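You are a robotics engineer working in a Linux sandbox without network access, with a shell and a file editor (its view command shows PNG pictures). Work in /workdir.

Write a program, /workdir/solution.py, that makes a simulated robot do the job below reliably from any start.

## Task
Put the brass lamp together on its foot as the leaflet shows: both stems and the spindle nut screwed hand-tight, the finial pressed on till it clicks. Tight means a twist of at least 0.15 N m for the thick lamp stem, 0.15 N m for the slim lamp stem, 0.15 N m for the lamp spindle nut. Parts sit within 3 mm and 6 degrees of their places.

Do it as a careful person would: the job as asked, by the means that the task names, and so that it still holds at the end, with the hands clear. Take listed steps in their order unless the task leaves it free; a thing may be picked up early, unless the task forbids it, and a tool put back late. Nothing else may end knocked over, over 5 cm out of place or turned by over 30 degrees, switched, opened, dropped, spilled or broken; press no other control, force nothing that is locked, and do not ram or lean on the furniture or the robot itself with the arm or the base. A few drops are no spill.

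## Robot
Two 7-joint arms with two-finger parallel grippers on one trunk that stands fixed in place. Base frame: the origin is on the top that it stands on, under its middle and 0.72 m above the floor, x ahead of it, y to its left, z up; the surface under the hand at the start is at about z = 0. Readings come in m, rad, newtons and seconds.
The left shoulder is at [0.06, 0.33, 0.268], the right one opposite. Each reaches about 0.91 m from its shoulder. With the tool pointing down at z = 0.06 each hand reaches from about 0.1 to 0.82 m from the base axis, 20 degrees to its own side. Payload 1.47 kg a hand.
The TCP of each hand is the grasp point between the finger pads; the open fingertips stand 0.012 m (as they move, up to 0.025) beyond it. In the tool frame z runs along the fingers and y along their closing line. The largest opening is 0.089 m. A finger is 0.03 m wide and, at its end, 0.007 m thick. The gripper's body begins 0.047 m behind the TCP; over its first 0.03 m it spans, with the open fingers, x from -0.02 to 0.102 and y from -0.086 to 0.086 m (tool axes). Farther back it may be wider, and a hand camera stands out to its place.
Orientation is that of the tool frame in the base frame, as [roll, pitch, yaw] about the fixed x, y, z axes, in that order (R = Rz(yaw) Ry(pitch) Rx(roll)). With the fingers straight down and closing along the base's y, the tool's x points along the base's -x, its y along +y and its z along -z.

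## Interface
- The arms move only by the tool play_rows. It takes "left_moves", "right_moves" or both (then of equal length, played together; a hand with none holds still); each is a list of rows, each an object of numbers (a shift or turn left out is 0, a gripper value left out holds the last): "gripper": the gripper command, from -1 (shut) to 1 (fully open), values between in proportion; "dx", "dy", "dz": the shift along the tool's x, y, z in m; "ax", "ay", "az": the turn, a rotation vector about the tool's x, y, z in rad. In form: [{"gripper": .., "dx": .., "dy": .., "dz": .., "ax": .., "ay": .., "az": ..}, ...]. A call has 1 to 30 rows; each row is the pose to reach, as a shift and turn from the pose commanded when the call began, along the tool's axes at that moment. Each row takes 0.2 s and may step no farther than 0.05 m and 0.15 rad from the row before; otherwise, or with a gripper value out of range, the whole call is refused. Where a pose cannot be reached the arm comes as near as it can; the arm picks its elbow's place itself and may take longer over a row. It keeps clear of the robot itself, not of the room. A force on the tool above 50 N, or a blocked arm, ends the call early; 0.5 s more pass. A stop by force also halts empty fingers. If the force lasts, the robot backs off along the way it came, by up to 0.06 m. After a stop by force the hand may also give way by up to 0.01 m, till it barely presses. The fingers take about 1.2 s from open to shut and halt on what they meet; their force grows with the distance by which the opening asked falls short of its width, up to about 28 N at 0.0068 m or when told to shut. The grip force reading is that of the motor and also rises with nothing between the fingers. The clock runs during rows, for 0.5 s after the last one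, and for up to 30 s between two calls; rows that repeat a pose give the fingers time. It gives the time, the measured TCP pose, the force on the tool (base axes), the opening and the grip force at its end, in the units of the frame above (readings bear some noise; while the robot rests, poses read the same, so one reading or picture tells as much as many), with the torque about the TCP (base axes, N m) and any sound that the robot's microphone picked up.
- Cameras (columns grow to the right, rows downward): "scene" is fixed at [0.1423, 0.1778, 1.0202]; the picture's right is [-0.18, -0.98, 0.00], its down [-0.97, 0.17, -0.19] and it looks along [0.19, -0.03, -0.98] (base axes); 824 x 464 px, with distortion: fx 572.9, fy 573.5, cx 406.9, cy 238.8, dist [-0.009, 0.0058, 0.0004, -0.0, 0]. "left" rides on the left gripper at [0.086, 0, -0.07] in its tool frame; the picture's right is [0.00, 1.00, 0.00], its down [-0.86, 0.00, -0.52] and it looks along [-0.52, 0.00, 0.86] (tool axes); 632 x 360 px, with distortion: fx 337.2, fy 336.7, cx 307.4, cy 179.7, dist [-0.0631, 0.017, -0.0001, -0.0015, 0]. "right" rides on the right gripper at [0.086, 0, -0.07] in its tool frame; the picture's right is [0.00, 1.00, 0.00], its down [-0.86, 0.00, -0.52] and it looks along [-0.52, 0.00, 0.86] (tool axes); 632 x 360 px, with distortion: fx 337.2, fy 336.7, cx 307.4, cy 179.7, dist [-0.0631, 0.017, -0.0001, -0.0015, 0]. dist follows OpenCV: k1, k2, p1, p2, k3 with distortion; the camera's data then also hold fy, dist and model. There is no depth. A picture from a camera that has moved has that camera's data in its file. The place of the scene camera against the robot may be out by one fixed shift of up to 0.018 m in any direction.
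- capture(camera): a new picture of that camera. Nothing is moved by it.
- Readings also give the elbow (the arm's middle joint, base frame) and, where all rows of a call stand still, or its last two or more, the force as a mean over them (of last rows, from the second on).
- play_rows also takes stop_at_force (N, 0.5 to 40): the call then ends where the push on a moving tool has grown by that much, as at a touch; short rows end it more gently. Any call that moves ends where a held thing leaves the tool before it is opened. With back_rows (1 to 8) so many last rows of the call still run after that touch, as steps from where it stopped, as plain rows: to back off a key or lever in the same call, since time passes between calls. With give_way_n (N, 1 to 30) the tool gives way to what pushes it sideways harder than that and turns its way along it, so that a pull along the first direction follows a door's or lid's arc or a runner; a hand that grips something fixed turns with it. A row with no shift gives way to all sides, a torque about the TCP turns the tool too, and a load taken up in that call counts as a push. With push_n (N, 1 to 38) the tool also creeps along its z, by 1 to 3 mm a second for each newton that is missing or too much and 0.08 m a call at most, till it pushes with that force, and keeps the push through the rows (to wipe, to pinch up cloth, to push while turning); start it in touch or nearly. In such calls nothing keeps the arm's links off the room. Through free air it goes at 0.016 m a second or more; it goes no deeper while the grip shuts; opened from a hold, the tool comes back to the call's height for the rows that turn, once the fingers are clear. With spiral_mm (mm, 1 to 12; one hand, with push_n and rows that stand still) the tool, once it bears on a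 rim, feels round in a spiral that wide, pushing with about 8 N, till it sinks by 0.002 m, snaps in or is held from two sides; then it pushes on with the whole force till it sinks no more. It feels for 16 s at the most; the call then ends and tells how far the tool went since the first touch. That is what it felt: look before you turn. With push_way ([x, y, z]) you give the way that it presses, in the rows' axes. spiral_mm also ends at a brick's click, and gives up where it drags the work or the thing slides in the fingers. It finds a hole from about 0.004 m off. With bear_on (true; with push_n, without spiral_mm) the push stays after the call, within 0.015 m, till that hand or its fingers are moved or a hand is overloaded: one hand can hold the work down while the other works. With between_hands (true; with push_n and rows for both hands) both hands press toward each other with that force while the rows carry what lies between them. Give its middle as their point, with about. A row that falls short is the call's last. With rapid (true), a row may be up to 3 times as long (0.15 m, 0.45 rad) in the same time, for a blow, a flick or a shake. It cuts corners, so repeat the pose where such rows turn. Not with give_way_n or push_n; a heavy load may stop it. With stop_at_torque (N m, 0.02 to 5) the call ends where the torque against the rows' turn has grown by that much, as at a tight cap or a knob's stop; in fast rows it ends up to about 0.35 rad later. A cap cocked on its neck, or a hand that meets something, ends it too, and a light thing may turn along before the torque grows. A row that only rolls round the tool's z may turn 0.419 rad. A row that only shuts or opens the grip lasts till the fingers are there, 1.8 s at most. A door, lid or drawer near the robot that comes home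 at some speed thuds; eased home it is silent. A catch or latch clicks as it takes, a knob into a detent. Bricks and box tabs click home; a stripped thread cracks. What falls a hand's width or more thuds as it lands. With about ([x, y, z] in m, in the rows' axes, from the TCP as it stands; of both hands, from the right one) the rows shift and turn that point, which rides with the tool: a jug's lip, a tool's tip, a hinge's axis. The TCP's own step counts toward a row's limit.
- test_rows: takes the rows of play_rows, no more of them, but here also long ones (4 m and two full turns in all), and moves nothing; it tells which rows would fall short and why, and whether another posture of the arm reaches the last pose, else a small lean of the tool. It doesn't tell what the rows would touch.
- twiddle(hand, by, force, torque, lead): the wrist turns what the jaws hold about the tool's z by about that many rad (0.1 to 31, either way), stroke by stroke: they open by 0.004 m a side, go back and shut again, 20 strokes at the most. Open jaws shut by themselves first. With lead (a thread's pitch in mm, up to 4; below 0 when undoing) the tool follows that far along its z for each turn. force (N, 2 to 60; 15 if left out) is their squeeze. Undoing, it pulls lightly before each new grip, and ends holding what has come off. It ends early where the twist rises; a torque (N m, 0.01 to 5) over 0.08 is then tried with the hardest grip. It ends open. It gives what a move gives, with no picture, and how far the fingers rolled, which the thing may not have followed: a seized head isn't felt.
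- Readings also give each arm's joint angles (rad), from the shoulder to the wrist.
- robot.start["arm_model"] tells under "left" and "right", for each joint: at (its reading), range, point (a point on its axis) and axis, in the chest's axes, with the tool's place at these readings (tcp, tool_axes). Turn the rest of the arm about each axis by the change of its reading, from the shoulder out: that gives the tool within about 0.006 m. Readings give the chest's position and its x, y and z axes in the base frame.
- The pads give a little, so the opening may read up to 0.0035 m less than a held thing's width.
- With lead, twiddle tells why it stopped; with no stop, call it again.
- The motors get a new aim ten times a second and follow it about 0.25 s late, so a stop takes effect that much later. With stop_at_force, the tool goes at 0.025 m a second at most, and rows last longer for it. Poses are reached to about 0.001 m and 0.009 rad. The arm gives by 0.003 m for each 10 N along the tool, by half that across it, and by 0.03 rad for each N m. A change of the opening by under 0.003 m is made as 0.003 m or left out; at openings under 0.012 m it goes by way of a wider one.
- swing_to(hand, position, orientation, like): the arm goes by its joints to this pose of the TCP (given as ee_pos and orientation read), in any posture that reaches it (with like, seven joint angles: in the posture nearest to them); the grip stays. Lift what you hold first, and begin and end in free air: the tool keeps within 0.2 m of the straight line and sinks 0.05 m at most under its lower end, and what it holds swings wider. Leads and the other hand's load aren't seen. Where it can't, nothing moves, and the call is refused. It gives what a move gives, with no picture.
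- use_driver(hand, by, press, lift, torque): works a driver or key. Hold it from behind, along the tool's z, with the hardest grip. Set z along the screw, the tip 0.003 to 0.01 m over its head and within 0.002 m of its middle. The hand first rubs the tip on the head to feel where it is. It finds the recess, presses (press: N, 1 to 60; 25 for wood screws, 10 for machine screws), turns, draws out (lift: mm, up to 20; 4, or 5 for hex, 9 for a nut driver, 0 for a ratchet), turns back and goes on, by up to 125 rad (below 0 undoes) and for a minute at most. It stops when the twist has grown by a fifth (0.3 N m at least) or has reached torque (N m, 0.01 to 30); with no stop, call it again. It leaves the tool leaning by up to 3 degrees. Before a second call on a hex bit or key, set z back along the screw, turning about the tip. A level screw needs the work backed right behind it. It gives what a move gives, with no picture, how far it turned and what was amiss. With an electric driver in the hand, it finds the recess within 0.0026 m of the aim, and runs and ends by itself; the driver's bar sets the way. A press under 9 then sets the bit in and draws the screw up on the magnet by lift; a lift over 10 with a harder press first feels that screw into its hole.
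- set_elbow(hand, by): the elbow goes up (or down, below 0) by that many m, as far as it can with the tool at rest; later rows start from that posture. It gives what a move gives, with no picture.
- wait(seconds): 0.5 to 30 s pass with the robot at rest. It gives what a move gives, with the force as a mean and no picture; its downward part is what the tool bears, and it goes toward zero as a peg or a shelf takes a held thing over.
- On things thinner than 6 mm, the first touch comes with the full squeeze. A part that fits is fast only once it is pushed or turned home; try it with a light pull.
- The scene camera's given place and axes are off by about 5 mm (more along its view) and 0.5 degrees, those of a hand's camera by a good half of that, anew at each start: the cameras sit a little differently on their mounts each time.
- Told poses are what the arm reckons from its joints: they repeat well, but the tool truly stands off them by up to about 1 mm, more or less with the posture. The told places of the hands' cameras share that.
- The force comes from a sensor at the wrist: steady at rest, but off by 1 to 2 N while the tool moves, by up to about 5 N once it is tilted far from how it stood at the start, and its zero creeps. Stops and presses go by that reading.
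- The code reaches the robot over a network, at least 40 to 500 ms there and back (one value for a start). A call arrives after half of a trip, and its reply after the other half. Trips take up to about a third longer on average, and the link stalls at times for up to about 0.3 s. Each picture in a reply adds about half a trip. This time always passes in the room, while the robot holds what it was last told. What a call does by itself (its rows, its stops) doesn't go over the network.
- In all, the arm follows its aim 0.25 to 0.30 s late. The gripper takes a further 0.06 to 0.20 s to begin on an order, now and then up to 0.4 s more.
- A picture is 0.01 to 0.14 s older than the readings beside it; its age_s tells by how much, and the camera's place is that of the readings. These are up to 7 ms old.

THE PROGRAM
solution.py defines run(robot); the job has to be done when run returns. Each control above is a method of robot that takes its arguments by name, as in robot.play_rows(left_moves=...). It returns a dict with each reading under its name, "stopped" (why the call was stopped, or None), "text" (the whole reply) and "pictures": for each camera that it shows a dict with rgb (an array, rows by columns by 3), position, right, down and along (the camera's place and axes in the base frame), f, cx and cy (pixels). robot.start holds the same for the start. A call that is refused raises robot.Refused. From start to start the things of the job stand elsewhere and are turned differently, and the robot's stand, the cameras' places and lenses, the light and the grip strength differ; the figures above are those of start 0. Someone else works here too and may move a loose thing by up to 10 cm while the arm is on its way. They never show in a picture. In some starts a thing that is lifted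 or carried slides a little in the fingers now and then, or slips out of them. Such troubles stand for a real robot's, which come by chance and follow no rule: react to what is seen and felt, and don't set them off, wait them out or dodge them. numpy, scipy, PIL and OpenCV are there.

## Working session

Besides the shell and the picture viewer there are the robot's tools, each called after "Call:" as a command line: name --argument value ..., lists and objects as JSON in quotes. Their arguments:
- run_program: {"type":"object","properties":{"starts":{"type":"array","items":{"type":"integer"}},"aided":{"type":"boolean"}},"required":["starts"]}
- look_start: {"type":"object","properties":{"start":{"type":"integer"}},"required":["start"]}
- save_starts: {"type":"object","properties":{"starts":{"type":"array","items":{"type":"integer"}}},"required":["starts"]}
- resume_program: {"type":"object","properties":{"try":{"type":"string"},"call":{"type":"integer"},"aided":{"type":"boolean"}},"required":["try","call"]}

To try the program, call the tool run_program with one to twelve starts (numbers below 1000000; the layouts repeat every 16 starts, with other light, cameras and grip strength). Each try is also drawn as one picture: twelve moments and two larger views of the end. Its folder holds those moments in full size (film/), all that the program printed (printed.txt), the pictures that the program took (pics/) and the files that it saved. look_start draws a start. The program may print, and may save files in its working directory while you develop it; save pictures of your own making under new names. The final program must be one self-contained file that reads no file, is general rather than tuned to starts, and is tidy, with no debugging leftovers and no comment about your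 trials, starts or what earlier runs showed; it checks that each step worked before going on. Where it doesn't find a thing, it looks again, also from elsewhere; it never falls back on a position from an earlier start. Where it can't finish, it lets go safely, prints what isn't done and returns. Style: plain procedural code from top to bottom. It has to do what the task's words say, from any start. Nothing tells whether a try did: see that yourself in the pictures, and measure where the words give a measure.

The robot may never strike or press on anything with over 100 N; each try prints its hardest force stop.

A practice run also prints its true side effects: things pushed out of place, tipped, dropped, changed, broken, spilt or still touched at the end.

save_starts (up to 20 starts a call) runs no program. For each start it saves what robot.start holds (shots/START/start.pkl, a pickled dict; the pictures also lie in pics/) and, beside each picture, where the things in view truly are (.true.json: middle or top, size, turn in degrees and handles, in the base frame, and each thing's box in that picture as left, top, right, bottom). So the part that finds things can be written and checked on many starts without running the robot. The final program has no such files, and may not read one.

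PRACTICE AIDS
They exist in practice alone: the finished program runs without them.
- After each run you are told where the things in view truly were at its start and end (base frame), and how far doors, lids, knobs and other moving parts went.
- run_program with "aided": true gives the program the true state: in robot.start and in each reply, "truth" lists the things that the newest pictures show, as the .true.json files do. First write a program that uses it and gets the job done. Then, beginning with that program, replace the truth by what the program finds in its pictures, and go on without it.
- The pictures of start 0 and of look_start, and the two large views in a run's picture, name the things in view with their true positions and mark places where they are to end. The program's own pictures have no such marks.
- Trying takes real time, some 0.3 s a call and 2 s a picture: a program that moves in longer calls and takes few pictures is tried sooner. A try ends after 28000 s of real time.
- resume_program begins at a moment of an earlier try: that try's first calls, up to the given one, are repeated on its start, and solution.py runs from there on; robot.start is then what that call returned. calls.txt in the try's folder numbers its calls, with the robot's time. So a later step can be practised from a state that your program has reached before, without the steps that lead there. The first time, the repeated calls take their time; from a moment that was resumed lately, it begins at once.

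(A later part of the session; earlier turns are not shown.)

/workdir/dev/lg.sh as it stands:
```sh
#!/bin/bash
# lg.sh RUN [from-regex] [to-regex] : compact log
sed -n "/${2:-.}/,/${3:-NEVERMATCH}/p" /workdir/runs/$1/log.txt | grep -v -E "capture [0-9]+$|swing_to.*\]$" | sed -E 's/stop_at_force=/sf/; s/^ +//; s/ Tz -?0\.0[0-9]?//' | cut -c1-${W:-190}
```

```bash
cd /workdir; cat src/g_plan.py src/h_task.py
```

```text
# ---------------------------------------------------------------- choosing grips and spots

def grip_measures(name, lengthwise=False):
    length = SHAPE[name]['height']
    return np.array([length, length + 0.016, length / 2, length / 2, 0] if lengthwise else np.divide(GRIP_MM[name], 1000))


def in_tool(part, p, R):
    return dict(part, p=(part['p'] - p) @ R, R=R.T @ part['R'])


def in_room(held, p, R):
    return dict(held, p=p + R @ held['p'], R=R @ held['R'])


def top_grips(part):
    """Tool poses that take a part from above, along its axis."""
    width, _, _, _, tips = grip_measures(part['name'])
    R = part['R'] @ about('z', np.arange(0, 360, 36 if part['name'] == 'bowl' else 10)) @ DOWN
    p = np.tile(part['p'] + part['R'][:, 2] * (tips + fingertip(width)), (len(R), 1))
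    if part['name'] == 'bowl':
        # The pads bear on the rim between the spouts, set off toward the side where there is more room between them.
        p += 0.009 * R[:, :, 0] * np.tile([[1], [-1]], (5, 1)) * BOWL_SIDE
    return p, R


def slanted_grips(part, aim, lengthwise):
    """Tool poses that take a part at any slant, as deep as the floor lets them, and how far the pads cover it."""
    width, opening, low, high, _ = grip_measures(part['name'], lengthwise)
    axis = part['R'][:, 2]
    pitches = [90] if lengthwise else np.arange(0, 73, 8) if aim == 'stand' else np.arange(30, 151, 10)
    spin, pitch, flip, aside = np.reshape(np.meshgrid(np.arange(0, 360, 5), pitches, [0, 180],
                                                      np.linspace(-0.009, 0.009, 5)), (4, -1))
    R = part['R'] @ about('z', spin) @ about('y', pitch) @ about('z', flip + 90 * lengthwise) @ DOWN
    useful = (R[:, 2, 2] < -0.4) & (np.abs(R[:, 2, 1]) < 0.65)
    R, aside = R[useful], aside[useful]
    rise = UP - R[:, 2, 1:2] * R[:, :, 1]
    rise /= rise[:, 2:]
    p = part['p'] + axis * (low + high) / 2 + R @ [0, 0, 0.011 - fingertip(width)]
    p += aside[:, None] * np.cross(rise, R[:, :, 1])
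    tips = hand_balls(width, opening)
    tips = tips[tips[:, 3] == 0]
    for _ in range(4):
        if aim == 'stand':
            p += axis * np.maximum(0.0022 - ((placed(tips, p, R) - part['p']) @ axis).min(1), 0)[:, None]
        points = placed(tips, p, R)
        height = points[..., 2] - BOARD_TOP * (over_board(points) > -0.003)
        p += rise * np.maximum(0.001 - height.min(1), 0)[:, None]
    x, _, z = np.moveaxis((part['p'] + np.outer(np.linspace(low, high, 7), axis) - p[:, None]) @ R, -1, 0)
    cover = np.minimum(0.015 - np.abs(x), fingertip(width) - z) + 0.002 * (lengthwise and part['name'] != 'finial')
    return p, R, np.clip(cover, 0, 0.006).mean(1)


def rank_grips(part, lengthwise, p, R, merit, shunned):
    """Of these grips the ones that the hand has room for and the arm can reach, the best first, with their postures."""
    width, opening = grip_measures(part['name'], lengthwise)[:2]
    others = other_parts(part['name'])
    balls = hand_balls(width, opening)
    top = part['p'] + part['R'][:, 2] * SHAPE[part['name']]['height']
    back = -R[:, :, 2] * np.maximum(0.06, 0.05 + np.sum((p - top) * R[:, :, 2], 1))[:, None]
    hard, soft = np.min([clearance(p + way, R, balls, others) for way in (0, back / 3, back, 0.04 * UP)], 0)
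    body = balls[balls[:, 3] > 0.02]
    over_part = (distance(part, placed(body, p, R)) - body[:, 3]).min(1)
    merit = merit + 150 * np.minimum(soft, 0.012) + 400 * np.minimum(soft - 0.003, 0)
    for bad in shunned:
        merit = merit - 3 * (np.einsum('nij,ij->n', R, bad) > 2.85)
    kept = np.flatnonzero((hard > 0) & (soft > -0.015) & (over_part > 0))
    if not len(kept):
        return []
    postures, good = reachable(p[kept], R[kept], others, back[kept])
    good &= reachable(p[kept] + 0.04 * UP, R[kept], others)[1]
    merit = merit[kept] - 0.05 * effort(postures) - 0.1 * np.abs(postures[:, 4])
    return [{'pose': (p[kept[k]], R[kept[k]]), 'posture': postures[k], 'merit': merit[k], 'width': width,
             'opening': opening} for k in np.argsort(-merit) if good[k]]


def free_spot(held, aim, opening, near):
    """A tool pose that sets a held part down on the board where the next grip is easy, and the posture above it."""
    name, board = held['name'], S['board']
    others = other_parts(name)
    x, y = np.reshape(np.meshgrid(np.arange(-0.2, 0.21, 0.025), np.arange(-0.2, 0.21, 0.025)), (2, -1))
    spots = board['p'] + np.column_stack([x, y, np.full(len(x), BOARD_TOP)]) @ board['R'].T
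    spread = SHAPE[name]['size' if aim == 'lay' else 'radius']
    column = spots[:, None] + np.outer([0.01, 0.05, 0.17], UP)
    room = np.min([distance(part, column).min(1) for part in others] + [over_board(spots) + 0.01], 0) - spread
    outward = np.linalg.norm((spots - shoulder(S['hand']))[:, :2], axis=1)
    usable = np.flatnonzero((room > 0.025) & (outward > 0.28) & (outward < 0.6))
    if not len(usable):
        return None
    spot, yaw = np.reshape(np.meshgrid(usable, np.arange(0, 360, 20)), (2, -1))
    # A long part is laid level; a flat one that can't be set down flat is let go aslant, and settles by itself.
    axis = held['R'][:, 2] * (-np.sign(held['R'][2, 2]) if name in FLAT_PARTS else 1)
    tilt = 0 if aim == 'stand' else max(np.arccos(-axis[2]) - 0.5, 0) if name in FLAT_PARTS else np.pi / 2
    above = np.cross(axis, np.cross(axis, [1e-6, 0, 1]))
    above /= np.linalg.norm(above)
    R = about('z', yaw) @ turn([0, tilt, 0]) @ np.array([-above, np.cross(above, axis), axis])
    p = spots[spot] - R @ middle(held) * (1, 1, 0) - UP * (held_balls(held)[:, :3] @ R[0, 2]).min()
    back = -0.05 * R[:, :, 2]
    hard, soft = np.min([clearance(p + way, R, hand_balls(opening), others) for way in (0, back, 0.04 * UP)], 0)
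    good = (hard > -0.001) & (soft > 0.008)
    if aim == 'lay' and name not in FLAT_PARTS:
        after, centre = about('z', yaw) @ about('y', 18) @ about('z', 180) @ DOWN, spots[spot] + 0.025 * UP
        good &= clearance(centre, after, hand_balls(grip_measures(name)[1]), others)[1] > 0.012
        good &= reachable(centre, after, others, -0.06 * after[:, :, 2])[1]
    kept = np.flatnonzero(good)
    if not len(kept):
        return None
    postures, good = reachable(p[kept], R[kept], others, np.tile(0.04 * UP, (len(kept), 1)))
    good &= solve_arm(S['hand'], (p + back)[kept], R[kept], postures)[1]
    merit = (40 * np.minimum(soft[kept], 0.04) + 25 * np.minimum(room[spot[kept]], 0.06)
             + 20 * np.minimum(arm_clearance(postures, others), 0.06) - 0.3 * np.abs(postures - near).max(1))
    k = np.argmax(np.where(good, merit, -np.inf))
    return {'pose': (p[kept[k]], R[kept[k]]), 'posture': postures[k]} if good[k] else None


def plan_grip(part, shunned):
    """The grip to take a part with, and its aim: to go on the lamp, to stand the part up, or only to lay it elsewhere."""
    name = part['name']
    plans = []
    if upright(part) or name in ('dish', 'bowl'):
        plans = [dict(grip, aim='lamp' if upright(part) else 'stand')
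                 for grip in rank_grips(part, False, *top_grips(part), 4, shunned)[:1]]
    for aim, lengthwise, drawback in (('stand', False, 0), ('lay', False, 1), ('lay', True, 1.5)):
        if name in ('dish', 'bowl') or any(plan['merit'] > 3.5 for plan in plans) or aim == 'lay' and upright(part):
            break
        if grip_measures(name, lengthwise)[1] > WIDEST:
            continue
        p, R, cover = slanted_grips(part, aim, lengthwise)
        firm = cover > 0.001
        merit = 700 * np.minimum(cover, 0.004) + 100 * cover - 1.5 * np.abs(R[:, 2, 1]) - 0.5 * (R[:, 2, 2] + 1) - drawback
        tried = []
        for grip in rank_grips(part, lengthwise, p[firm], R[firm], merit[firm], shunned) if firm.any() else []:
            held = in_tool(part, *grip['pose'])
            if all(held['R'][:, 2] @ axis < 0.999 for axis in tried):
                tried.append(held['R'][:, 2])
                if free_spot(held, aim, grip['opening'], grip['posture']):
                    plans.append(dict(grip, aim=aim))
                    break
    return max(plans, key=lambda plan: plan['merit'], default=None)


# ---------------------------------------------------------------- handling the parts

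def holding(grip):
    return -0.0055 < reading('gripper_width') - grip['width'] < 0.004


def let_go(opening, back):
    set_grip(opening)
    S['held'] = None
    shift(-back * tool()[1][:, 2])


def forget(name):
    S['held'] = None
    S['parts'].pop(name, None)


def held_as_seen(view):
    """The held part, fitted to a view of it: it may have slid or tipped between the pads."""
    p, R = tool()
    part = in_room(S['held'], p, R)
    views = [without(view, other_parts())]
    ways = np.array([[*R[:, 0], 0, 0, 0], [*R[:, 2], 0, 0, 0], [0, 0, 0, *R[:, 1]]])
    seen = fit(part, views, ways, [0.003, 0.0007, 0.0007])
    slid = np.linalg.norm(seen['p'] - part['p']) > 0.0015 or seen['R'][:, 2] @ part['R'][:, 2] < 0.999
    return in_tool(seen, p, R) if likeness(seen, views) > 0.4 and slid else S['held']


def take(name, shunned):
    """Picks a part up and gives the grip that holds it; None if that failed. Grips that failed are added to shunned."""
    part = look_for(name)
    grip = plan_grip(part, shunned)
    if not grip:
        return forget(name)
    set_grip(grip['opening'])
    if not go(grip['posture']):
        return shunned.append(grip['pose'][1])
    views = [without(picture(), other_parts(name))]
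    seen = fit(part, views, FLAT)
    if likeness(seen, views) < 0.45 or np.abs(seen['p'] - part['p']).max() > 0.01:
        return forget(name)

    start = tool()
    held = in_tool(part, *grip['pose'])
    R = seen['R'] @ held['R'].T
    p = seen['p'] - R @ held['p']
    if move(p - 0.045 * R[:, 2], R, stop_at_force=8) and move(p - 0.006 * R[:, 2], R, 0.005, stop_at_force=5):
        # The dish's hub is low, so the fingertips go down till they touch the floor of the dish.
        move(p + 0.003 * R[:, 2] * (name == 'dish'), R, 0.001, stop_at_force=3)
    if np.linalg.norm(tool()[0] - p) < 0.003:
        set_grip(grip['width'] - 0.004)
        set_grip(grip['width'] - 0.008)
        if holding(grip):
            S['held'] = in_tool(seen, *tool())
            S['held']['p'][1] = held['p'][1]
            del S['parts'][name]
            if shift(0.04 * UP, 0.006, stop_at_force=15) and holding(grip):
                return grip
    shunned.append(R)
    set_grip(grip['opening'])
    forget(name)
    move(*start)
    return None


def set_down(grip, aim):
    """Stands or lays the held part on a free spot of the board."""
    name = S['held']['name']
    spot = free_spot(S['held'], aim, grip['opening'], reading('joint angles'))
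    if spot and go(spot['posture']) and holding(grip):
        p, R = spot['pose']
        move(p + 0.008 * UP, R, 0.005, stop_at_force=4)
    if not holding(grip):
        return forget(name)
    height = placed(held_balls(S['held']), *(value[None] for value in tool()))[0, :, 2].min()
    shift(-(height + 0.003) * UP, 0.001, stop_at_force=3)
    part = in_room(S['held'], *tool())
    S['parts'][name] = stood(part, BOARD_TOP) if aim != 'lay' or name in FLAT_PARTS else part
    let_go(grip['opening'], 0.05)


def height_over_seat():
    return in_room(S['held'], *tool())['p'][2] - S['parts']['lamp']['p'][2] - SHAPE['lamp']['shoulder']


def come_beside_lamp():
    """Brings the held part upright beside the lamp's top, where the camera sees both."""
    lamp, held, shape = S['parts']['lamp'], S['held'], SHAPE['lamp']
    yaw, side = np.reshape(np.meshgrid(np.arange(0, 360, 15), [-0.1, 0.1]), (2, -1))
    R = about('z', yaw) @ held['R'].T
    home = lamp['p'] + shape['shoulder'] * UP - R @ held['p']
    beside = home + (shape['height'] - shape['shoulder'] + 0.025) * UP + side[:, None] * R[:, :, 1]
    postures, good = reachable(home, R, other_parts(), beside - home)
    balls = np.vstack([hand_balls(WIDEST), held_balls(held)])
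    room = np.min([*clearance(beside, R, balls, other_parts()), *clearance(home, R, hand_balls(WIDEST), other_parts('lamp'))], 0)
    cost = 0.2 * effort(postures) + 2 * np.maximum(np.abs(postures[:, 6]) - 1, 0) - 100 * np.minimum(room, 0.03)
    return any(go(postures[k]) for k in [k for k in np.argsort(cost) if good[k] and room[k] > 0.005][:1])


def seat(grip):
    """Sets the held part on the lamp's stud, as far as it goes by itself. True if it is there."""
    name, shape = S['held']['name'], SHAPE['lamp']
    if not come_beside_lamp() or not holding(grip):
        return False
    view = picture()
    S['held'] = held_as_seen(view)
    views = [without(view, [in_room(S['held'], *tool())] + other_parts('lamp'))]
    lamp = fit(S['parts']['lamp'], views, FLAT[:2])
    if likeness(lamp, views) < 0.45 or S['held']['R'][2, 2] > -0.998:
        return False
    S['parts']['lamp'] = lamp
    R = tool()[1]
    home = lamp['p'] + shape['shoulder'] * UP - R @ S['held']['p']
    stud = shape['stud'] - shape['shoulder']
    if not move(home + (shape['height'] - shape['shoulder'] + 0.025) * UP, R):
        return False
    if move(home + (stud + 0.005) * UP, R, 0.005, stop_at_force=4):
        move(home - 0.003 * UP, R, 0.001, stop_at_force=3)
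    if holding(grip) and 0.0015 < height_over_seat() < stud + 0.003:
        play([{}], push_n=8, spiral_mm=4)
    if holding(grip) and height_over_seat() < (stud - 0.002 if name in SCREWED + ['finial'] else 0.003):
        return True
    shift((shape['height'] - shape['shoulder'] + 0.025 - height_over_seat()) * UP, 0.006)
    return False


def screw_on(grip):
    """Runs the seated part down its thread and tightens it. True if it is home and tight."""
    play([{'az': 0.1 * k} for k in range(1, 7)], push_n=6)
    for _ in range(5):
        reply = ask('twiddle', hand=S['hand'], by=31, force=15, torque=0.05, lead=1.25)
        if 'rose' in reply['text']:
            break
    set_grip(0)
    rest = reading('wrist_torque')[2]
    for _ in range(25):
        play([{'az': 0.03}], push_n=8)
        if reading('wrist_torque')[2] - rest > 0.27:
            return True
    return False


def press_on(grip):
    """Presses the finial home. True if it clicked."""
    set_grip(0)
    play([{}] * 15, push_n=38)
    return 'click' in S['reply']['text']


def put_on(name):
    """Takes a part, standing it up first if need be, and puts it on the lamp for good."""
    shunned = []
    for _ in range(14):
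        grip = take(name, shunned)
        if grip and grip['aim'] != 'lamp':
            S['held'] = held_as_seen(picture())
            set_down(grip, grip['aim'])
        elif grip and not seat(grip):
            set_down(grip, 'stand')
        elif grip:
            done = screw_on(grip) if name in SCREWED else press_on(grip) if name == 'finial' else True
            let_go(grip['opening'], max(SHAPE[name]['height'], SHAPE['lamp']['height'] - SHAPE['lamp']['shoulder']) + 0.02)
            if not done:
                raise RuntimeError(f'the {name} would not go home')
            S['loose'].remove(name)
            SHAPE['lamp'] = make_shape(['foot'] + ORDER[:ORDER.index(name) + 1])
            return
    raise RuntimeError(f'the {name} could not be put on')


# ---------------------------------------------------------------- the job

def park(hand):
    side = np.sign(shoulder(hand)[1])
    p = shoulder(hand) + (0.27, -0.08 * side, 0.07)
    swing(hand, solve_arm(hand, p[None], (about('z', 180 - 20 * side) @ DOWN)[None])[0][0])


def run(robot):
    S.update(robot=robot, reply=robot.start, model=robot.start['arm_model'], chest=np.array(robot.start['chest position']),
             mount=np.zeros(6), held=None, parts={}, loose=list(ORDER))
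    SHAPE['lamp'] = make_shape(['foot'])
    S['board'] = find_board([study(robot.start['pictures']['scene'])])
    S['hand'], idle = ('left', 'right') if S['board']['p'][1] > 0 else ('right', 'left')
    try:
        park(idle)
        survey(measure_camera())
        for name in ORDER:
            put_on(name)
    except RuntimeError as trouble:
        print(f"Not done: {', '.join(S['loose'])}; {trouble}.")
```

```bash
cd /workdir; ls runs; ls -la --time-style=full-iso runs/019 | head -30; W=170 dev/lg.sh 017 | head -150
```

```text
002_start0
003_start0
004_start0
005_start0
006_start0
007_start0
008_start0
009_start0
010_start0
011_start0
012_start0
013_start0
013_start7
014_start0
014_start1
014_start10
014_start12
014_start14
014_start5
014_start7
014_start8
015_start7
016_start10
017_start10
018_start10
019_start10ls: cannot access 'runs/019': No such file or directory
sed: can't read /workdir/runs/017/log.txt: No such file or directory
```

```bash
cd /workdir; W=230 dev/lg.sh 019 | head -150
```

```text
sed: can't read /workdir/runs/019/log.txt: No such file or directory
```

```bash
cd /workdir; ls -la --time-style=full-iso runs/019_start10 | head -40; W=150 dev/lg.sh 017_start10 | head -120
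```

```text
total 25532
drwxr-xr-x  4 agent agent    4096 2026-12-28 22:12:35.348651003 +0000 .
drwxr-xr-x 28 agent agent    4096 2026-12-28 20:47:22.176464120 +0000 ..
-rw-r--r--  1 agent agent 1143719 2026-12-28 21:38:24.898994402 +0000 L319_take.pkl
-rw-r--r--  1 agent agent 1140095 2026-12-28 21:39:07.108512886 +0000 L327_held_as_seen.pkl
-rw-r--r--  1 agent agent 1146408 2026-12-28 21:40:16.306735371 +0000 L337_take.pkl
-rw-r--r--  1 agent agent 1143719 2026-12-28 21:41:05.664479559 +0000 L345_held_as_seen.pkl
-rw-r--r--  1 agent agent 1146720 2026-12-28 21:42:10.309250046 +0000 L356_take.pkl
-rw-r--r--  1 agent agent 1143863 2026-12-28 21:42:59.241823460 +0000 L365_held_as_seen.pkl
-rw-r--r--  1 agent agent 1157045 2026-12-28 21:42:59.274315288 +0000 L365_seat.pkl
-rw-r--r--  1 agent agent 1147577 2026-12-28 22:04:23.437157635 +0000 L392_take.pkl
-rw-r--r--  1 agent agent 1146185 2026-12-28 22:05:13.187575180 +0000 L400_held_as_seen.pkl
-rw-r--r--  1 agent agent 1143760 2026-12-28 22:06:06.189761951 +0000 L409_take.pkl
-rw-r--r--  1 agent agent 1142344 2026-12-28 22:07:00.834153994 +0000 L417_held_as_seen.pkl
-rw-r--r--  1 agent agent 1147577 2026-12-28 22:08:29.371750127 +0000 L428_take.pkl
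-rw-r--r--  1 agent agent 1156241 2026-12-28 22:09:43.645941300 +0000 L437_held_as_seen.pkl
-rw-r--r--  1 agent agent 1165870 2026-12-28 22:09:43.673571568 +0000 L437_seat.pkl
-rw-r--r--  1 agent agent  689525 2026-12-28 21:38:24.802595737 +0000 P319.pkl
-rw-r--r--  1 agent agent  689523 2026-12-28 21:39:07.045907829 +0000 P327.pkl
-rw-r--r--  1 agent agent  689557 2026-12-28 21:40:16.223719596 +0000 P337.pkl
-rw-r--r--  1 agent agent  689558 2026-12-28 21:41:05.598034343 +0000 P345.pkl
-rw-r--r--  1 agent agent  689554 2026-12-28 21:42:10.225243541 +0000 P356.pkl
-rw-r--r--  1 agent agent  689490 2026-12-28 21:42:59.164586084 +0000 P365.pkl
-rw-r--r--  1 agent agent  689707 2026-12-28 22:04:23.374620569 +0000 P392.pkl
-rw-r--r--  1 agent agent  689820 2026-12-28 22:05:13.115172034 +0000 P400.pkl
-rw-r--r--  1 agent agent  689729 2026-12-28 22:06:06.118967745 +0000 P409.pkl
-rw-r--r--  1 agent agent  689732 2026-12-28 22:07:00.765397538 +0000 P417.pkl
-rw-r--r--  1 agent agent  689547 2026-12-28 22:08:29.302889071 +0000 P428.pkl
-rw-r--r--  1 agent agent  689452 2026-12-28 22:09:43.569572374 +0000 P437.pkl
-rw-r--r--  1 agent agent    6973 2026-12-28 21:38:05.224575341 +0000 S314_put_on.pkl
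-rw-r--r--  1 agent agent    6973 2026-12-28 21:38:05.228369794 +0000 S314_take.pkl
-rw-r--r--  1 agent agent    7000 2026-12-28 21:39:07.110109916 +0000 S327_set_down.pkl
-rw-r--r--  1 agent agent    6974 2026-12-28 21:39:58.690867341 +0000 S333_take.pkl
-rw-r--r--  1 agent agent    7015 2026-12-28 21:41:05.666209789 +0000 S345_set_down.pkl
-rw-r--r--  1 agent agent    6978 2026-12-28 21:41:55.968979171 +0000 S351_take.pkl
-rw-r--r--  1 agent agent    6976 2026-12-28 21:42:47.287106902 +0000 S362_seat.pkl
-rw-r--r--  1 agent agent    7226 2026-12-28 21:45:32.806007046 +0000 S369_screw_on.pkl
-rw-r--r--  1 agent agent    6718 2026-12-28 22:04:06.731637191 +0000 S388_put_on.pkl
-rw-r--r--  1 agent agent    6718 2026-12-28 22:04:06.731842251 +0000 S388_take.pkl
-rw-r--r--  1 agent agent    6924 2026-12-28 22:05:13.189578220 +0000 S400_set_down.pkl
> measure_camera
< measure_camera mount [1.6 -1.5 -0.2 -1.7 0.0 1.4] board [341.0 175.0 0.0] [170.0 216.0]
> survey
like survey 0.81 lamp mid [301.1 175.0 33.5] az 0 tilt 0.0 truth [302.0 175.0 34.0] tilt 0
< survey 
lamp mid [301.1 175.0 33.5] az 0 tilt 0.0 truth [302.0 175.0 34.0] tilt 0
dish mid [417.3 311.4 16.0] az 0 tilt 0.0 truth [419.0 312.0 16.0] tilt 0
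bowl mid [462.5 6.2 18.0] az 0 tilt 0.0 truth [463.0 2.0 18.0] tilt 0
collar mid [298.5 273.6 14.0] az 0 tilt 0.0 truth [299.0 273.0 14.0] tilt 0
slim stem mid [129.6 -80.5 14.7] az -41 tilt 91.2 truth [132.0 -80.0 13.0] tilt 91
nut mid [191.5 129.4 18.1] az 32 tilt 89.5 truth [192.0 129.0 22.0] tilt 90
thick stem mid [202.0 268.9 23.7] az 85 tilt 91.0 truth [203.0 269.0 25.0] tilt 90
bead mid [232.3 354.2 19.0] az 0 tilt 0.0 truth [233.0 353.0 19.0] tilt 0
finial mid [510.5 335.4 21.1] az 1 tilt 85.4 truth [510.0 336.0 23.0] tilt 90
> put_on dish
> take dish
< plan_grip lamp merit 5.8 w 27 lean 0 roll 0 pitch 0 of dish mid [417.3 311.4 16.0] az 0 tilt 0.0
59 t102 1xgripper-0.26 [513.3 324.1 112.4] F 0.2 -0.2 0.0 w33.1/0.1
like take 0.96 dish mid [417.9 310.7 16.0] az 0 tilt 0.0 truth [419.0 312.0 16.0] tilt 0
63 t106 1xdx0.91,dz15 sf8 [416.7 310.9 81.4] F 0.5 -0.3 -0.2 w33.1/0.0
64 t108 8xdx0.52,dy-1.1,dz39 sf5 [418.8 310.6 42.9] F 0.2 -0.3 0.1 w33.1/0.1
65 t111 10xdx-0.4,dy0.82,dz9.1 sf3 [418.2 310.8 36.8] F 0.1 -0.4 0.5 w33.1/0.0 stopped in row 10 (left hand): the force on the tool changed by as much
66 t112 1xgripper-0.48 [418.5 310.9 37.2] F 0.7 -0.3 0.1 w25.9/18.0
67 t114 1xgripper-0.57 [418.5 310.8 37.2] F 0.5 -0.4 0.1 w25.9/25.9
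68 t116 7xdz-40 sf15 [418.3 310.8 76.9] F 0.3 0.0 -1.5 w25.9/25.7
< take lamp merit 5.8 w 27 lean 0 roll 0
> seat
like held_as_seen 0.76 dish mid [395.0 208.9 88.8] az 112 tilt 0.4 truth [395.0 210.0 89.0] tilt 0
< held_as_seen base [-0.2 0.0 28.2] axis [ 0.002  0.001 -1.   ] -> base [0.4 0.0 28.6] axis [-0.004  0.001 -1.   ]
like seat 0.95 lamp mid [300.8 174.6 33.5] az 0 tilt 0.0 truth [302.0 175.0 34.0] tilt 0
72 t121 7xdx-0.91,dy1e+02,dz-1.1 [300.4 175.6 112.2] F 0.1 0.0 -1.4 w25.9/25.4
73 t123 5xdx0.5,dz21 sf4 [300.8 174.9 91.4] F 0.0 -0.3 -1.4 w25.9/25.6
74 t126 23xdx-0.31,dz23 sf3 [301.5 174.9 82.8] F 0.9 -1.7 -1.9 w25.7/24.7 stopped in row 11 (left hand): the force on the tool changed by as much as w
75 t128 5xdz-29 [300.7 175.2 111.3] F 0.4 -0.4 -1.6 w25.7/25.0
< seat False
> set_down stand
77 t133 7xdy-0.75,dz32 sf4 [416.7 250.3 45.9] F 0.3 -0.4 -1.7 w25.7/25.0
78 t135 21xdz20 sf3 [416.7 250.6 37.8] F 0.5 -0.3 -1.5 w25.7/25.1 stopped in row 10 (left hand): the force on the tool changed by as much as was asked
79 t137 1xgripper-0.26 [416.9 250.6 37.6] F 0.3 -0.4 0.2 w33.1/0.1
80 t138 4xdz-50 [416.8 250.6 87.6] F 0.3 0.1 0.3 w33.1/0.1
< set_down None
> take dish
< plan_grip lamp merit 5.8 w 27 lean 0 roll 0 pitch 0 of dish mid [416.8 250.4 16.0] az 0 tilt 0.0
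81 t139 1xgripper-0.26 [416.7 250.6 87.3] F 0.2 -0.5 0.2 w33.1/0.1
like take 0.96 dish mid [415.6 250.0 16.0] az 0 tilt 0.0 truth [416.0 251.0 16.0] tilt 0
85 t143 2xdx-0.57,dy1.5,dz15 sf8 [415.1 250.1 82.2] F 0.2 -0.3 0.5 w33.1/0.0
86 t145 8xdz39 sf5 [415.8 250.3 42.1] F 0.2 -0.5 -0.1 w33.1/0.0
87 t148 9xdy0.31,dz8.3 sf3 [415.9 250.3 36.9] F -0.1 -0.8 1.2 w33.1/0.0 stopped in row 9 (left hand): the force on the tool changed by as much as was 
88 t149 1xgripper-0.48 [415.4 250.0 37.3] F 0.2 0.1 1.4 w25.7/17.1
89 t150 1xgripper-0.57 [415.4 249.9 37.3] F 0.0 -0.8 0.6 w25.7/18.1
90 t152 7xdz-40 sf15 [415.4 250.1 77.0] F 0.2 -0.6 -1.5 w25.7/17.8
< take lamp merit 5.8 w 27 lean 0 roll 0
> seat
like held_as_seen 0.78 dish mid [395.6 208.2 89.5] az 95 tilt 0.3 truth [395.0 209.0 90.0] tilt 0
< held_as_seen base [-0.1 0.0 28.3] axis [ 0.  0. -1.] -> base [0.8 0.0 28.7] axis [-0.004  0.    -1.   ]
like seat 0.94 lamp mid [300.9 174.7 33.5] az 0 tilt 0.0 truth [302.0 175.0 34.0] tilt 0
94 t157 7xdx-1.3,dy1e+02,dz-0.34 [299.3 175.9 111.7] F 0.5 -0.4 -1.8 w25.7/17.9
95 t159 5xdx0.91,dy-1.1,dz20 sf4 [301.3 175.1 92.4] F 0.3 -0.6 -1.4 w25.7/18.0
96 t163 24xdx-0.57,dy0.47,dz24 sf3 [301.6 175.0 78.2] F 1.3 -1.1 -1.8 w25.7/18.0 stopped in row 16 (left hand): the force on the tool changed by as mu
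97 t165 6xdz-33 [300.7 175.7 112.2] F 0.4 -0.6 -1.9 w25.7/18.0
< seat False
> set_down stand
99 t168 7xdx0.59,dy0.86,dz32 sf4 [415.0 249.8 45.5] F 0.4 -0.5 -1.6 w25.7/18.2
100 t171 20xdz20 sf3 [415.2 249.7 37.7] F 0.1 -0.8 -1.4 w25.7/18.3 stopped in row 10 (left hand): the force on the tool changed by as much as was aske
101 t172 1xgripper-0.26 [415.4 249.7 37.8] F 0.2 -0.6 0.2 w33.6/0.1
102 t174 4xdz-50 [415.6 250.0 87.6] F 0.6 -0.4 0.0 w33.6/0.1
< set_down None
> take dish
< plan_grip lamp merit 5.8 w 27 lean 0 roll 0 pitch 0 of dish mid [415.6 249.1 16.0] az 0 tilt 0.0
103 t175 1xgripper-0.26 [415.6 250.0 87.3] F 0.3 -0.6 -0.1 w33.6/0.0
like take 0.96 dish mid [414.5 249.2 16.0] az 0 tilt 0.0 truth [415.0 250.0 16.0] tilt 0
107 t178 1xdx-0.4,dy1.2,dz15 sf8 [414.7 249.0 82.2] F 0.4 -0.6 0.4 w33.6/0.0
108 t181 8xdx-0.45,dz39 sf5 [414.9 249.1 42.7] F 0.4 -0.6 0.2 w33.6/0.1
109 t183 9xdz8.9 sf3 [414.8 248.8 37.2] F 0.1 -0.5 0.8 w33.6/0.3 stopped in row 9 (left hand): the force on the tool changed by as much as was asked; 
110 t185 1xgripper-0.48 [414.9 249.2 37.7] F 0.6 -1.7 2.5 w25.7/18.0
111 t186 1xgripper-0.57 [414.6 249.5 37.7] F 0.0 -1.8 3.2 w25.7/18.4
112 t188 7xdz-40 sf15 [413.8 249.6 77.1] F 0.5 -0.5 -1.7 w25.7/17.9
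< take lamp merit 5.8 w 27 lean 0 roll 0
> seat
like held_as_seen 0.70 dish mid [395.4 208.7 90.5] az 110 tilt 0.3 truth [395.0 210.0 91.0] tilt 0
< held_as_seen base [0.2 0.0 28.7] axis [-0.    -0.006 -1.   ] -> base [0.3 -0.0 28.9] axis [-0.004 -0.006 -1.   ]
like seat 0.95 lamp mid [300.7 174.6 33.5] az 0 tilt 0.0 truth [302.0 175.0 34.0] tilt 0
116 t193 7xdx-0.34,dy1e+02 [299.7 175.1 111.8] F 0.5 -0.4 -1.8 w25.7/18.1
117 t194 4xdx0.37,dy-0.48,dz20 sf4 [301.3 174.6 92.0] F 0.4 -0.5 -1.3 w25.7/17.9
118 t197 24xdx-0.66,dy0.87,dz23 sf3 [301.0 174.6 85.3] F 1.0 -0.8 -0.2 w25.7/18.2 stopped in row 11 (left hand): the force on the tool changed by as m
119 t205 1x push_n=8 spiral_mm=4 [302.0 175.2 71.0] F 0.0 -0.5 1.2 w25.7/18.2 the left tool went since the first touch: [0.0007, 0.001, -0.0001] stopp
< seat True
120 t206 1xgripper-0.26 [302.4 174.3 71.5] F 0.4 -0.7 0.2 w33.6/0.0
121 t208 3xdz-35 [301.9 175.0 106.3] F 0.5 -0.7 0.3 w33.6/0.0
< put_on None
> put_on thick stem
> take thick stem
< plan_grip lay merit 3.9 w 32 lean 20 roll 5 pitch 110 of thick stem mid [202.0 268.9 23.7] az 85 tilt 91.0
122 t210 1xgripper0.034 [302.0 174.9 106.3] F 0.4 -0.7 0.0 w45.6/0.1
like take 0.80 thick stem mid [197.6 269.1 23.7] az 85 tilt 91.0 truth [199.0 270.0 25.0] tilt 90
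127 t215 2xdx0.42,dy4.9,dz16 sf8 [199.2 233.2 82.4] F 0.1 -0.6 0.2 w45.6/0.0
128 t218 8xdy-0.61,dz39 sf5 [198.2 246.0 46.0] F 0.0 -0.4 0.0 w45.6/0.1
129 t220 7xdy0.65,dz6.3 sf3 [197.3 248.0 39.7] F -0.2 -0.6 0.1 w45.6/0.1
130 t221 1xgripper-0.38 [197.4 247.9 39.7] F -0.1 -0.5 0.5 w32.4/17.8
131 t222 1xgripper-0.47 [197.5 247.8 39.7] F -0.1 -0.3 0.2 w32.4/25.5
132 t225 7xdx-13,dy3.3,dz-38 sf15 [197.3 247.4 79.9] F 0.2 -0.6 -2.9 w32.4/25.9
< take lay merit 3.9 w 32 lean 20 roll 5
like held_as_seen 0.71 thick stem mid [197.5 267.5 63.5] az 85 tilt 90.1 truth [198.0 270.0 65.0] tilt 90
< held_as_seen base [30.3 -0.0 5.7] axis [-0.94   0.003  0.342] -> base [31.8 -0.0 6.2] axis [-0.945  0.003  0.327]
> set_down lay
137 t232 7xdx11,dy-0.83,dz31 sf4 [431.1 237.8 48.4] F -0.1 -0.4 -2.9 w32.4/25.3
138 t235 20xdx6.4,dz19 sf3 [431.3 237.9 40.0] F 0.0 -0.4 -2.7 w31.9/25.4 stopped in row 11 (left hand): the force on the tool changed by as much as wa
139 t237 1xgripper0.034 [431.4 237.8 40.1] F -0.1 -0.3 0.1 w45.6/0.1
140 t238 4xdz-50 [443.9 227.5 87.4] F -0.3 -0.6 -0.2 w45.6/0.1
< set_down None
> take thick stem
< plan_grip stand merit 5.0 w 32 lean 18 roll -0 pitch 72 of thick stem mid [415.9 250.6 23.8] az 140 tilt 89.9
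141 t240 1xgripper0.034 [443.9 227.5 87.2] F -0.1 -0.2 0.0 w45.6/0.0
like take 0.79 thick stem mid [414.2 252.6 23.8] az 140 tilt 89.9 truth [415.0 253.0 25.0] tilt 90
145 t246 1xdx2.5,dy0.93,dz14 sf8 [416.8 251.6 80.9] F 1.0 -0.6 0.1 w45.6/0.1
146 t249 8xdx-0.71,dy-0.64,dz39 sf5 [426.1 241.6 43.8] F 0.5 -0.4 0.0 w45.6/0.2
147 t251 6xdx0.9,dy0.92,dz5.7 sf3 [427.4 242.3 37.8] F 0.8 -0.3 0.1 w45.6/0.2
148 t252 1xgripper-0.38 [427.6 242.2 38.0] F 0.7 -0.7 -0.1 w31.7/18.0
149 t254 1xgripper-0.47 [427.6 242.2 38.0] F 0.8 -0.1 0.3 w31.7/25.6
150 t257 7xdx-12,dz-38 sf15 [428.2 242.8 78.1] F 1.0 -0.2 -3.1 w31.7/25.2
```

```bash
cd /workdir; W=260 dev/lg.sh 019_start10 | head -120; for d in runs/014_*; do echo $d; ls -la --time-style=full-iso $d | sed -n '2p;4,6p'; tail -1 $d/calls.txt; done
```

```text
> put_on nut
> take nut
< plan_grip lay merit 4.1 w 24 lean 1 roll 1 pitch 90 of nut mid [191.5 129.4 18.1] az 32 tilt 89.5
315 t755 1xgripper-0.15 [312.3 177.1 236.2] F 0.8 0.1 -0.1 w37.7/0.0
like take 0.94 nut mid [190.2 131.2 18.1] az 33 tilt 89.5 truth [191.0 132.0 22.0] tilt 90
320 t762 2xdy2.3,dz15 sf8 [187.6 127.8 80.9] F 0.7 -0.1 0.2 w37.7/0.1
321 t764 8xdx0.54,dz39 sf5 [187.2 128.8 40.8] F 0.6 0.1 0.1 w37.7/0.0
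322 t766 6xdx0.33,dz5.3 sf3 [187.3 128.6 36.1] F 0.6 0.3 0.6 w37.7/0.1
323 t768 1xgripper-0.55 [187.1 128.4 36.2] F 0.4 0.0 0.8 w24.7/17.6
324 t769 1xgripper-0.64 [187.1 128.5 36.2] F 0.6 0.0 0.3 w24.7/25.7
325 t771 7xdx-0.56,dy0.78,dz-40 sf15 [186.9 128.6 75.5] F 0.2 0.1 -1.1 w24.7/24.9
< take lay merit 4.1 w 24 lean 1 roll 1
like held_as_seen 0.95 nut mid [190.0 131.0 57.7] az 33 tilt 89.5 truth [190.0 132.0 61.0] tilt 90
< held_as_seen base [16.2 -0.0 18.1] axis [-1.     0.     0.005] -> base [16.2 -0.0 18.1] axis [-1.     0.     0.005]
> set_down lay
330 t780 7xdx0.36,dy0.32,dz31 sf4 [412.4 49.2 47.9] F 0.7 0.0 -0.9 w24.7/25.2
331 t783 21xdz21 sf3 [413.0 48.7 36.0] F 0.8 -0.1 0.0 w24.7/25.3 STOP 15: force
332 t784 1xgripper-0.15 [413.0 48.7 36.0] F 0.7 0.0 0.2 w37.9/0.1
333 t786 4xdz-50 [412.0 49.0 86.4] F 0.5 0.1 0.0 w37.9/0.1
< set_down None
> take nut
< plan_grip stand merit 3.8 w 24 lean 18 roll -0 pitch 72 of nut mid [416.6 50.0 17.8] az 20 tilt 90.3
334 t787 1xgripper-0.15 [412.0 49.0 86.1] F 0.8 0.0 0.2 w37.9/0.2
like take 0.94 nut mid [413.3 49.4 17.8] az 21 tilt 90.3 truth [417.0 51.0 22.0] tilt 90
338 t794 2xdx-3.1,dy-1.2,dz16,az-0.019 sf8 [430.4 55.4 81.3] F 0.5 0.1 0.2 w37.9/0.0
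339 t796 8xdx0.58,dy-0.37,dz39 sf5 [420.0 52.0 44.1] F 0.9 0.0 0.1 w37.9/0.0
340 t799 7xdx-0.97,dz6.3 sf3 [416.7 51.1 39.1] F 0.3 0.2 0.1 w37.9/0.0
341 t800 1xgripper-0.55 [417.0 51.1 39.2] F 0.3 0.3 0.1 w24.7/17.8
342 t802 1xgripper-0.64 [417.0 51.1 39.2] F 0.3 0.3 0.3 w24.7/25.7
343 t804 7xdx-13,dz-38 sf15 [416.5 51.1 78.9] F 0.5 0.2 -1.1 w24.7/25.7
< take stand merit 3.8 w 24 lean 18 roll -0
like held_as_seen 0.93 nut mid [412.7 49.7 57.3] az 21 tilt 90.5 truth [416.0 51.0 61.0] tilt 90
< held_as_seen base [-16.0 0.0 27.8] axis [ 0.949 -0.001 -0.314] -> base [-16.0 0.0 27.8] axis [ 0.949 -0.001 -0.314]
> set_down stand
348 t813 7xdx-31,dz9.6 sf4 [424.8 86.4 40.6] F 0.5 -0.9 -1.0 Tz 0.15 w24.7/25.7
349 t816 20xdx-18,dz6.2 sf3 [424.9 86.0 34.7] F 0.7 -0.5 0.9 Tz 0.12 w24.7/25.7 STOP 10: force
350 t817 1xgripper-0.15 [424.9 85.9 34.9] F 0.6 -0.5 2.0 Tz 0.1 w38.4/0.0
351 t818 4xdz-50 [388.3 55.4 50.2] F 0.4 -1.1 -0.2 Tz 0.15 w38.4/0.0
< set_down None
> take nut
< plan_grip lamp merit 5.7 w 24 lean 0 roll 0 pitch 0 of nut mid [441.2 99.8 29.0] az 0 tilt 0.0
352 t819 1xgripper-0.15 [388.3 55.7 50.5] F 0.4 -0.8 0.0 Tz 0.12 w38.4/0.1
like take 0.71 nut mid [438.6 98.3 29.0] az 0 tilt 0.0 truth [438.0 97.0 29.0] tilt 0
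357 t826 2xdx-2.7,dy-1.8,dz15 sf8 [438.3 97.7 87.9] F 0.6 0.0 0.2 w38.4/0.0
358 t828 8xdx0.75,dz39 sf5 [439.8 99.3 48.7] F 1.0 0.2 0.0 w38.4/0.0
359 t830 6xdx-1.4,dy-0.64,dz5.7 sf3 [438.6 97.7 43.5] F 0.6 0.2 0.0 w38.4/0.0
360 t832 1xgripper-0.55 [438.6 97.7 43.5] F 0.8 0.4 0.1 w24.5/17.3
361 t833 1xgripper-0.64 [438.6 97.6 43.5] F 1.0 0.3 0.0 w24.5/25.8
362 t835 7xdz-40 sf15 [438.0 97.8 83.7] F 0.9 0.3 -1.1 w24.5/24.9
< take lamp merit 5.7 w 24 lean 0 roll 0
> seat
like held_as_seen 0.87 nut mid [311.2 75.5 241.4] az -16 tilt 0.7 truth [309.0 75.0 242.0] tilt 0
< held_as_seen base [0.6 0.0 34.5] axis [ 0.    -0.002 -1.   ] -> base [0.6 0.0 34.5] axis [ 0.    -0.002 -1.   ]
like seat 0.72 lamp mid [301.3 174.9 102.8] az 0 tilt 0.0 truth [302.0 176.0 34.0] tilt 0
366 t841 7xdx-0.47,dy-1e+02,dz0.86 [299.9 175.5 254.7] F 0.8 0.2 -1.3 w24.5/25.5
367 t843 5xdx0.82,dy1,dz22 sf4 [301.2 174.1 233.7] F 0.9 0.1 -0.9 w24.5/25.5
368 t845 18xdx-0.36,dy-0.45,dz18 sf3 [301.5 173.5 225.6] F 1.2 -0.2 0.1 w24.5/25.8 STOP 10: force
369 t862 1x push_n=8 spiral_mm=4 [301.4 173.6 225.2] F -2.1 -5.7 6.5 w24.5/25.5 the left tool went since the first touch: [-0.0001, 0.0, -0.0003]
< seat True
> screw_on
370 t864 6xaz0.6 push_n=6 [301.4 173.5 225.2] F -1.2 -7.0 4.7 w24.5/25.0
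371 t927 twiddle by=31 force=15 torque=0.05 lead=1.25 [300.5 175.1 222.2] F 1.4 0.3 0.5 w37.7/0.1 fingers rolled: 16.581 strokes: 6
372 t998 twiddle by=31 force=15 torque=0.05 lead=1.25 [300.4 174.8 218.6] F 1.5 0.3 -0.1 w37.9/0.1 fingers rolled: 15.708 strokes: 6
373 t1046 twiddle by=31 force=15 torque=0.05 lead=1.25 [300.7 175.4 218.4] F 1.4 0.1 -0.1 w37.7/0.0 fingers rolled: 4.66 strokes: 6 stopped: the twist at the wrist rose to the torque asked for
374 t1048 1xgripper-1 [300.7 175.4 218.4] F 1.7 0.0 0.2 w24.0/26.0
375 t1048 1xaz0.03 push_n=8 [300.9 175.4 218.4] F -0.8 2.3 6.3 Tz 0.11 w24.0/26.0
376 t1049 1xaz0.03 push_n=8 [301.0 175.3 218.4] F -1.7 3.1 8.5 Tz 0.13 w24.5/25.8
377 t1050 1xaz0.03 push_n=8 [301.0 175.3 218.4] F 0.6 3.6 8.1 Tz 0.18 w24.5/25.9
378 t1051 1xaz0.03 push_n=8 [301.0 175.2 218.3] F 0.8 3.3 8.0 Tz 0.16 w24.5/25.5
379 t1052 1xaz0.03 push_n=8 [301.1 175.2 218.3] F 0.4 3.1 7.6 Tz 0.2 w24.5/26.2
380 t1053 1xaz0.03 push_n=8 [301.1 175.2 218.3] F 0.4 3.0 8.0 Tz 0.19 w24.5/26.2
381 t1054 1xaz0.03 push_n=8 [301.2 175.1 218.3] F 0.7 3.2 8.1 Tz 0.21 w24.5/25.8
382 t1055 1xaz0.03 push_n=8 [301.2 175.0 218.3] F 1.0 3.6 7.9 Tz 0.23 w24.5/26.2
383 t1056 1xaz0.03 push_n=8 [301.2 175.1 218.2] F 1.0 3.1 8.0 Tz 0.22 w24.5/25.9
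384 t1056 1xaz0.03 push_n=8 [301.4 175.1 218.2] F 0.7 3.3 7.8 Tz 0.29 w24.5/25.7
385 t1057 1xaz0.03 push_n=8 [301.5 175.1 218.2] F 0.6 3.3 7.9 Tz 0.28 w24.5/25.7
386 t1058 1xaz0.03 push_n=8 [301.4 175.1 218.2] F 1.7 0.6 6.8 Tz 0.3 w24.5/25.8
< screw_on True
387 t1060 1xgripper-0.15 [301.5 175.1 218.1] F 1.2 0.5 0.0 w37.7/0.1
388 t1062 4xdz-60 [300.0 176.1 273.9] F 1.3 0.3 -0.1 w37.7/0.0
< put_on None
> put_on finial
> take finial
< plan_grip lay merit 4.1 w 25 lean 5 roll 2 pitch 90 of finial mid [510.5 335.4 21.1] az 1 tilt 85.4
389 t1065 1xgripper-0.12 [300.1 176.0 274.4] F 1.3 0.3 0.2 w37.7/0.2
like take 0.76 finial mid [510.2 339.5 21.1] az 3 tilt 85.4 truth [510.0 340.0 22.0] tilt 90
393 t1069 2xdx-0.76,dy-3.3,dz15,az-0.046 sf8 [496.8 340.3 81.0] F 1.8 0.3 0.0 w37.7/0.1
394 t1072 8xdz39 sf5 [499.5 339.2 43.2] F 1.7 0.2 0.2 w37.7/0.1
395 t1074 7xdx0.39,dz6.7 sf3 [500.8 339.8 36.4] F 1.6 0.5 -0.1 w37.7/0.0
396 t1076 1xgripper-0.52 [500.7 339.8 36.5] F 1.4 0.0 0.2 w26.9/18.0
397 t1077 1xgripper-0.61 [500.7 339.8 36.5] F 1.8 0.2 0.3 w26.9/25.3
398 t1080 7xdx3,dy1.2,dz-40 sf15 [500.6 339.6 76.8] F 1.6 0.4 -0.9 w26.9/25.3
< take lay merit 4.1 w 25 lean 5 roll 2
like held_as_seen 0.83 finial mid [511.5 339.7 61.7] az 3 tilt 87.0 truth [510.0 340.0 62.0] tilt 90
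< held_as_seen base [-13.7 -0.0 16.2] axis [ 1.    -0.    -0.005] -> base [-12.2 -0.0 15.0] axis [ 1.    -0.     0.022]
> set_down lay
402 t1085 7xdx-0.42,dz32 sf4 [406.9 303.3 44.6] F 1.6 0.3 -1.0 w26.9/25.6
403 t1088 20xdx-0.45,dz20 sf3 [407.3 303.5 36.9] F 1.4 0.0 0.4 w26.9/25.6 STOP 11: force
404 t1089 1xgripper-0.12 [407.3 303.5 36.8] F 1.7 0.2 0.1 w38.9/0.1
405 t1091 4xdz-50 [406.1 303.4 87.3] F 1.6 0.3 -0.1 w38.9/0.1
< set_down None
> take finial
< plan_grip stand merit 5.1 w 25 lean 18 roll -0 pitch 72 of finial mid [416.8 300.1 21.6] az -20 tilt 89.9
406 t1092 1xgripper-0.12 [406.0 303.4 86.9] F 1.6 0.4 0.0 w38.9/0.0
like take 0.87 finial mid [415.0 300.4 21.6] az -19 tilt 89.9 truth [415.0 301.0 22.0] tilt 90
410 t1096 2xdx-2.1,dz16,az-0.019 sf8 [430.4 295.5 81.5] F 1.6 0.2 0.0 w38.9/0.1
411 t1099 8xdy0.56,dz39 sf5 [418.1 298.3 43.6] F 1.2 0.4 -0.1 w38.9/0.0
412 t1101 6xdy-0.9,dz5.4 sf3 [417.2 299.6 39.2] F 1.4 0.5 -0.1 w38.9/0.0
413 t1102 1xgripper-0.52 [417.5 299.4 38.5] F 1.4 0.6 0.2 Tz 0.1 w26.9/17.3
414 t1104 1xgripper-0.61 [417.5 299.4 38.5] F 1.2 0.5 0.2 w26.9/25.3
415 t1106 7xdx-12,dz-38 sf15 [417.1 299.8 78.9] F 1.1 0.5 -1.0 w26.9/25.3
< take stand merit 5.1 w 25 lean 18 roll -0
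like held_as_seen 0.67 finial mid [414.8 300.5 61.4] az -19 tilt 89.8 truth [414.0 301.0 62.0] tilt 90
< held_as_seen base [-18.4 -0.0 23.6] axis [ 0.952 -0.001 -0.305] -> base [-18.4 -0.0 23.6] axis [ 0.952 -0.001 -0.305]
> set_down stand
420 t1115 7xdx-30,dz9.8 sf4 [444.1 41.3 42.7] F 1.8 0.2 -0.4 Tz -0.17 w26.9/24.9
421 t1118 21xdx-20,dz6.4 sf3 [444.3 40.8 36.2] F 0.7 -0.6 2.6 Tz -0.12 w26.9/25.6 STOP 9: force
422 t1119 1xgripper-0.12 [444.4 40.9 36.4] F 1.8 0.6 2.3 Tz -0.17 w39.1/0.1
423 t1120 4xdz-50 [452.6 88.3 51.5] F 2.0 0.4 0.8 Tz -0.21 w39.1/0.1
< set_down None
runs/014_start0
drwxr-xr-x  4 agent agent    4096 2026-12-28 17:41:09.400055764 +0000 .
-rw-r--r--  1 agent agent     509 1970-01-01 00:00:00.000000000 +0000 calls.txt
drwxr-xr-x  2 agent agent    4096 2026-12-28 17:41:09.392055764 +0000 film
-rw-r--r--  1 agent agent 1210559 1970-01-01 00:00:00.000000000 +0000 film.png
30 42.5 s capture
runs/014_start1
drwxr-xr-x  4 agent agent    4096 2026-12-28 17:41:05.972055639 +0000 .
-rw-r--r--  1 agent agent     509 1970-01-01 00:00:00.000000000 +0000 calls.txt
drwxr-xr-x  2 agent agent    4096 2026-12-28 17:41:05.960055639 +0000 film
-rw-r--r--  1 agent agent 1229565 1970-01-01 00:00:00.000000000 +0000 film.png
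30 41.9 s capture
runs/014_start10
drwxr-xr-x  4 agent agent    4096 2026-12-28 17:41:42.824056986 +0000 .
-rw-r--r--  1 agent agent     509 1970-01-01 00:00:00.000000000 +0000 calls.txt
drwxr-xr-x  2 agent agent    4096 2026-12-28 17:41:42.808056985 +0000 film
-rw-r--r--  1 agent agent 1225651 1970-01-01 00:00:00.000000000 +0000 film.png
30 44.9 s capture
runs/014_start12
drwxr-xr-x  4 agent agent    4096 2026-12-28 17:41:18.208056086 +0000 .
-rw-r--r--  1 agent agent     509 1970-01-01 00:00:00.000000000 +0000 calls.txt
drwxr-xr-x  2 agent agent    4096 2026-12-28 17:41:18.196056086 +0000 film
-rw-r--r--  1 agent agent 1273576 1970-01-01 00:00:00.000000000 +0000 film.png
30 44.5 s capture
runs/014_start14
drwxr-xr-x  4 agent agent    4096 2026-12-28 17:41:57.156057510 +0000 .
-rw-r--r--  1 agent agent     509 1970-01-01 00:00:00.000000000 +0000 calls.txt
drwxr-xr-x  2 agent agent    4096 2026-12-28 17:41:57.144057509 +0000 film
-rw-r--r--  1 agent agent 1304992 1970-01-01 00:00:00.000000000 +0000 film.png
30 48.6 s capture
runs/014_start5
drwxr-xr-x  4 agent agent    4096 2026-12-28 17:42:05.944057831 +0000 .
-rw-r--r--  1 agent agent     511 1970-01-01 00:00:00.000000000 +0000 calls.txt
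drwxr-xr-x  2 agent agent    4096 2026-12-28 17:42:05.932057830 +0000 film
-rw-r--r--  1 agent agent 1280639 1970-01-01 00:00:00.000000000 +0000 film.png
30 50.0 s capture
runs/014_start7
drwxr-xr-x  4 agent agent    4096 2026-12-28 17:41:15.656055993 +0000 .
-rw-r--r--  1 agent agent     511 1970-01-01 00:00:00.000000000 +0000 calls.txt
drwxr-xr-x  2 agent agent    4096 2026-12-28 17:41:15.648055993 +0000 film
-rw-r--r--  1 agent agent 1348786 1970-01-01 00:00:00.000000000 +0000 film.png
30 45.5 s capture
runs/014_start8
drwxr-xr-x  4 agent agent    4096 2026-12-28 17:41:48.864057207 +0000 .
-rw-r--r--  1 agent agent     509 1970-01-01 00:00:00.000000000 +0000 calls.txt
drwxr-xr-x  2 agent agent    4096 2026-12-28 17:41:48.852057206 +0000 film
-rw-r--r--  1 agent agent 1219489 1970-01-01 00:00:00.000000000 +0000 film.png
30 44.5 s capture
```

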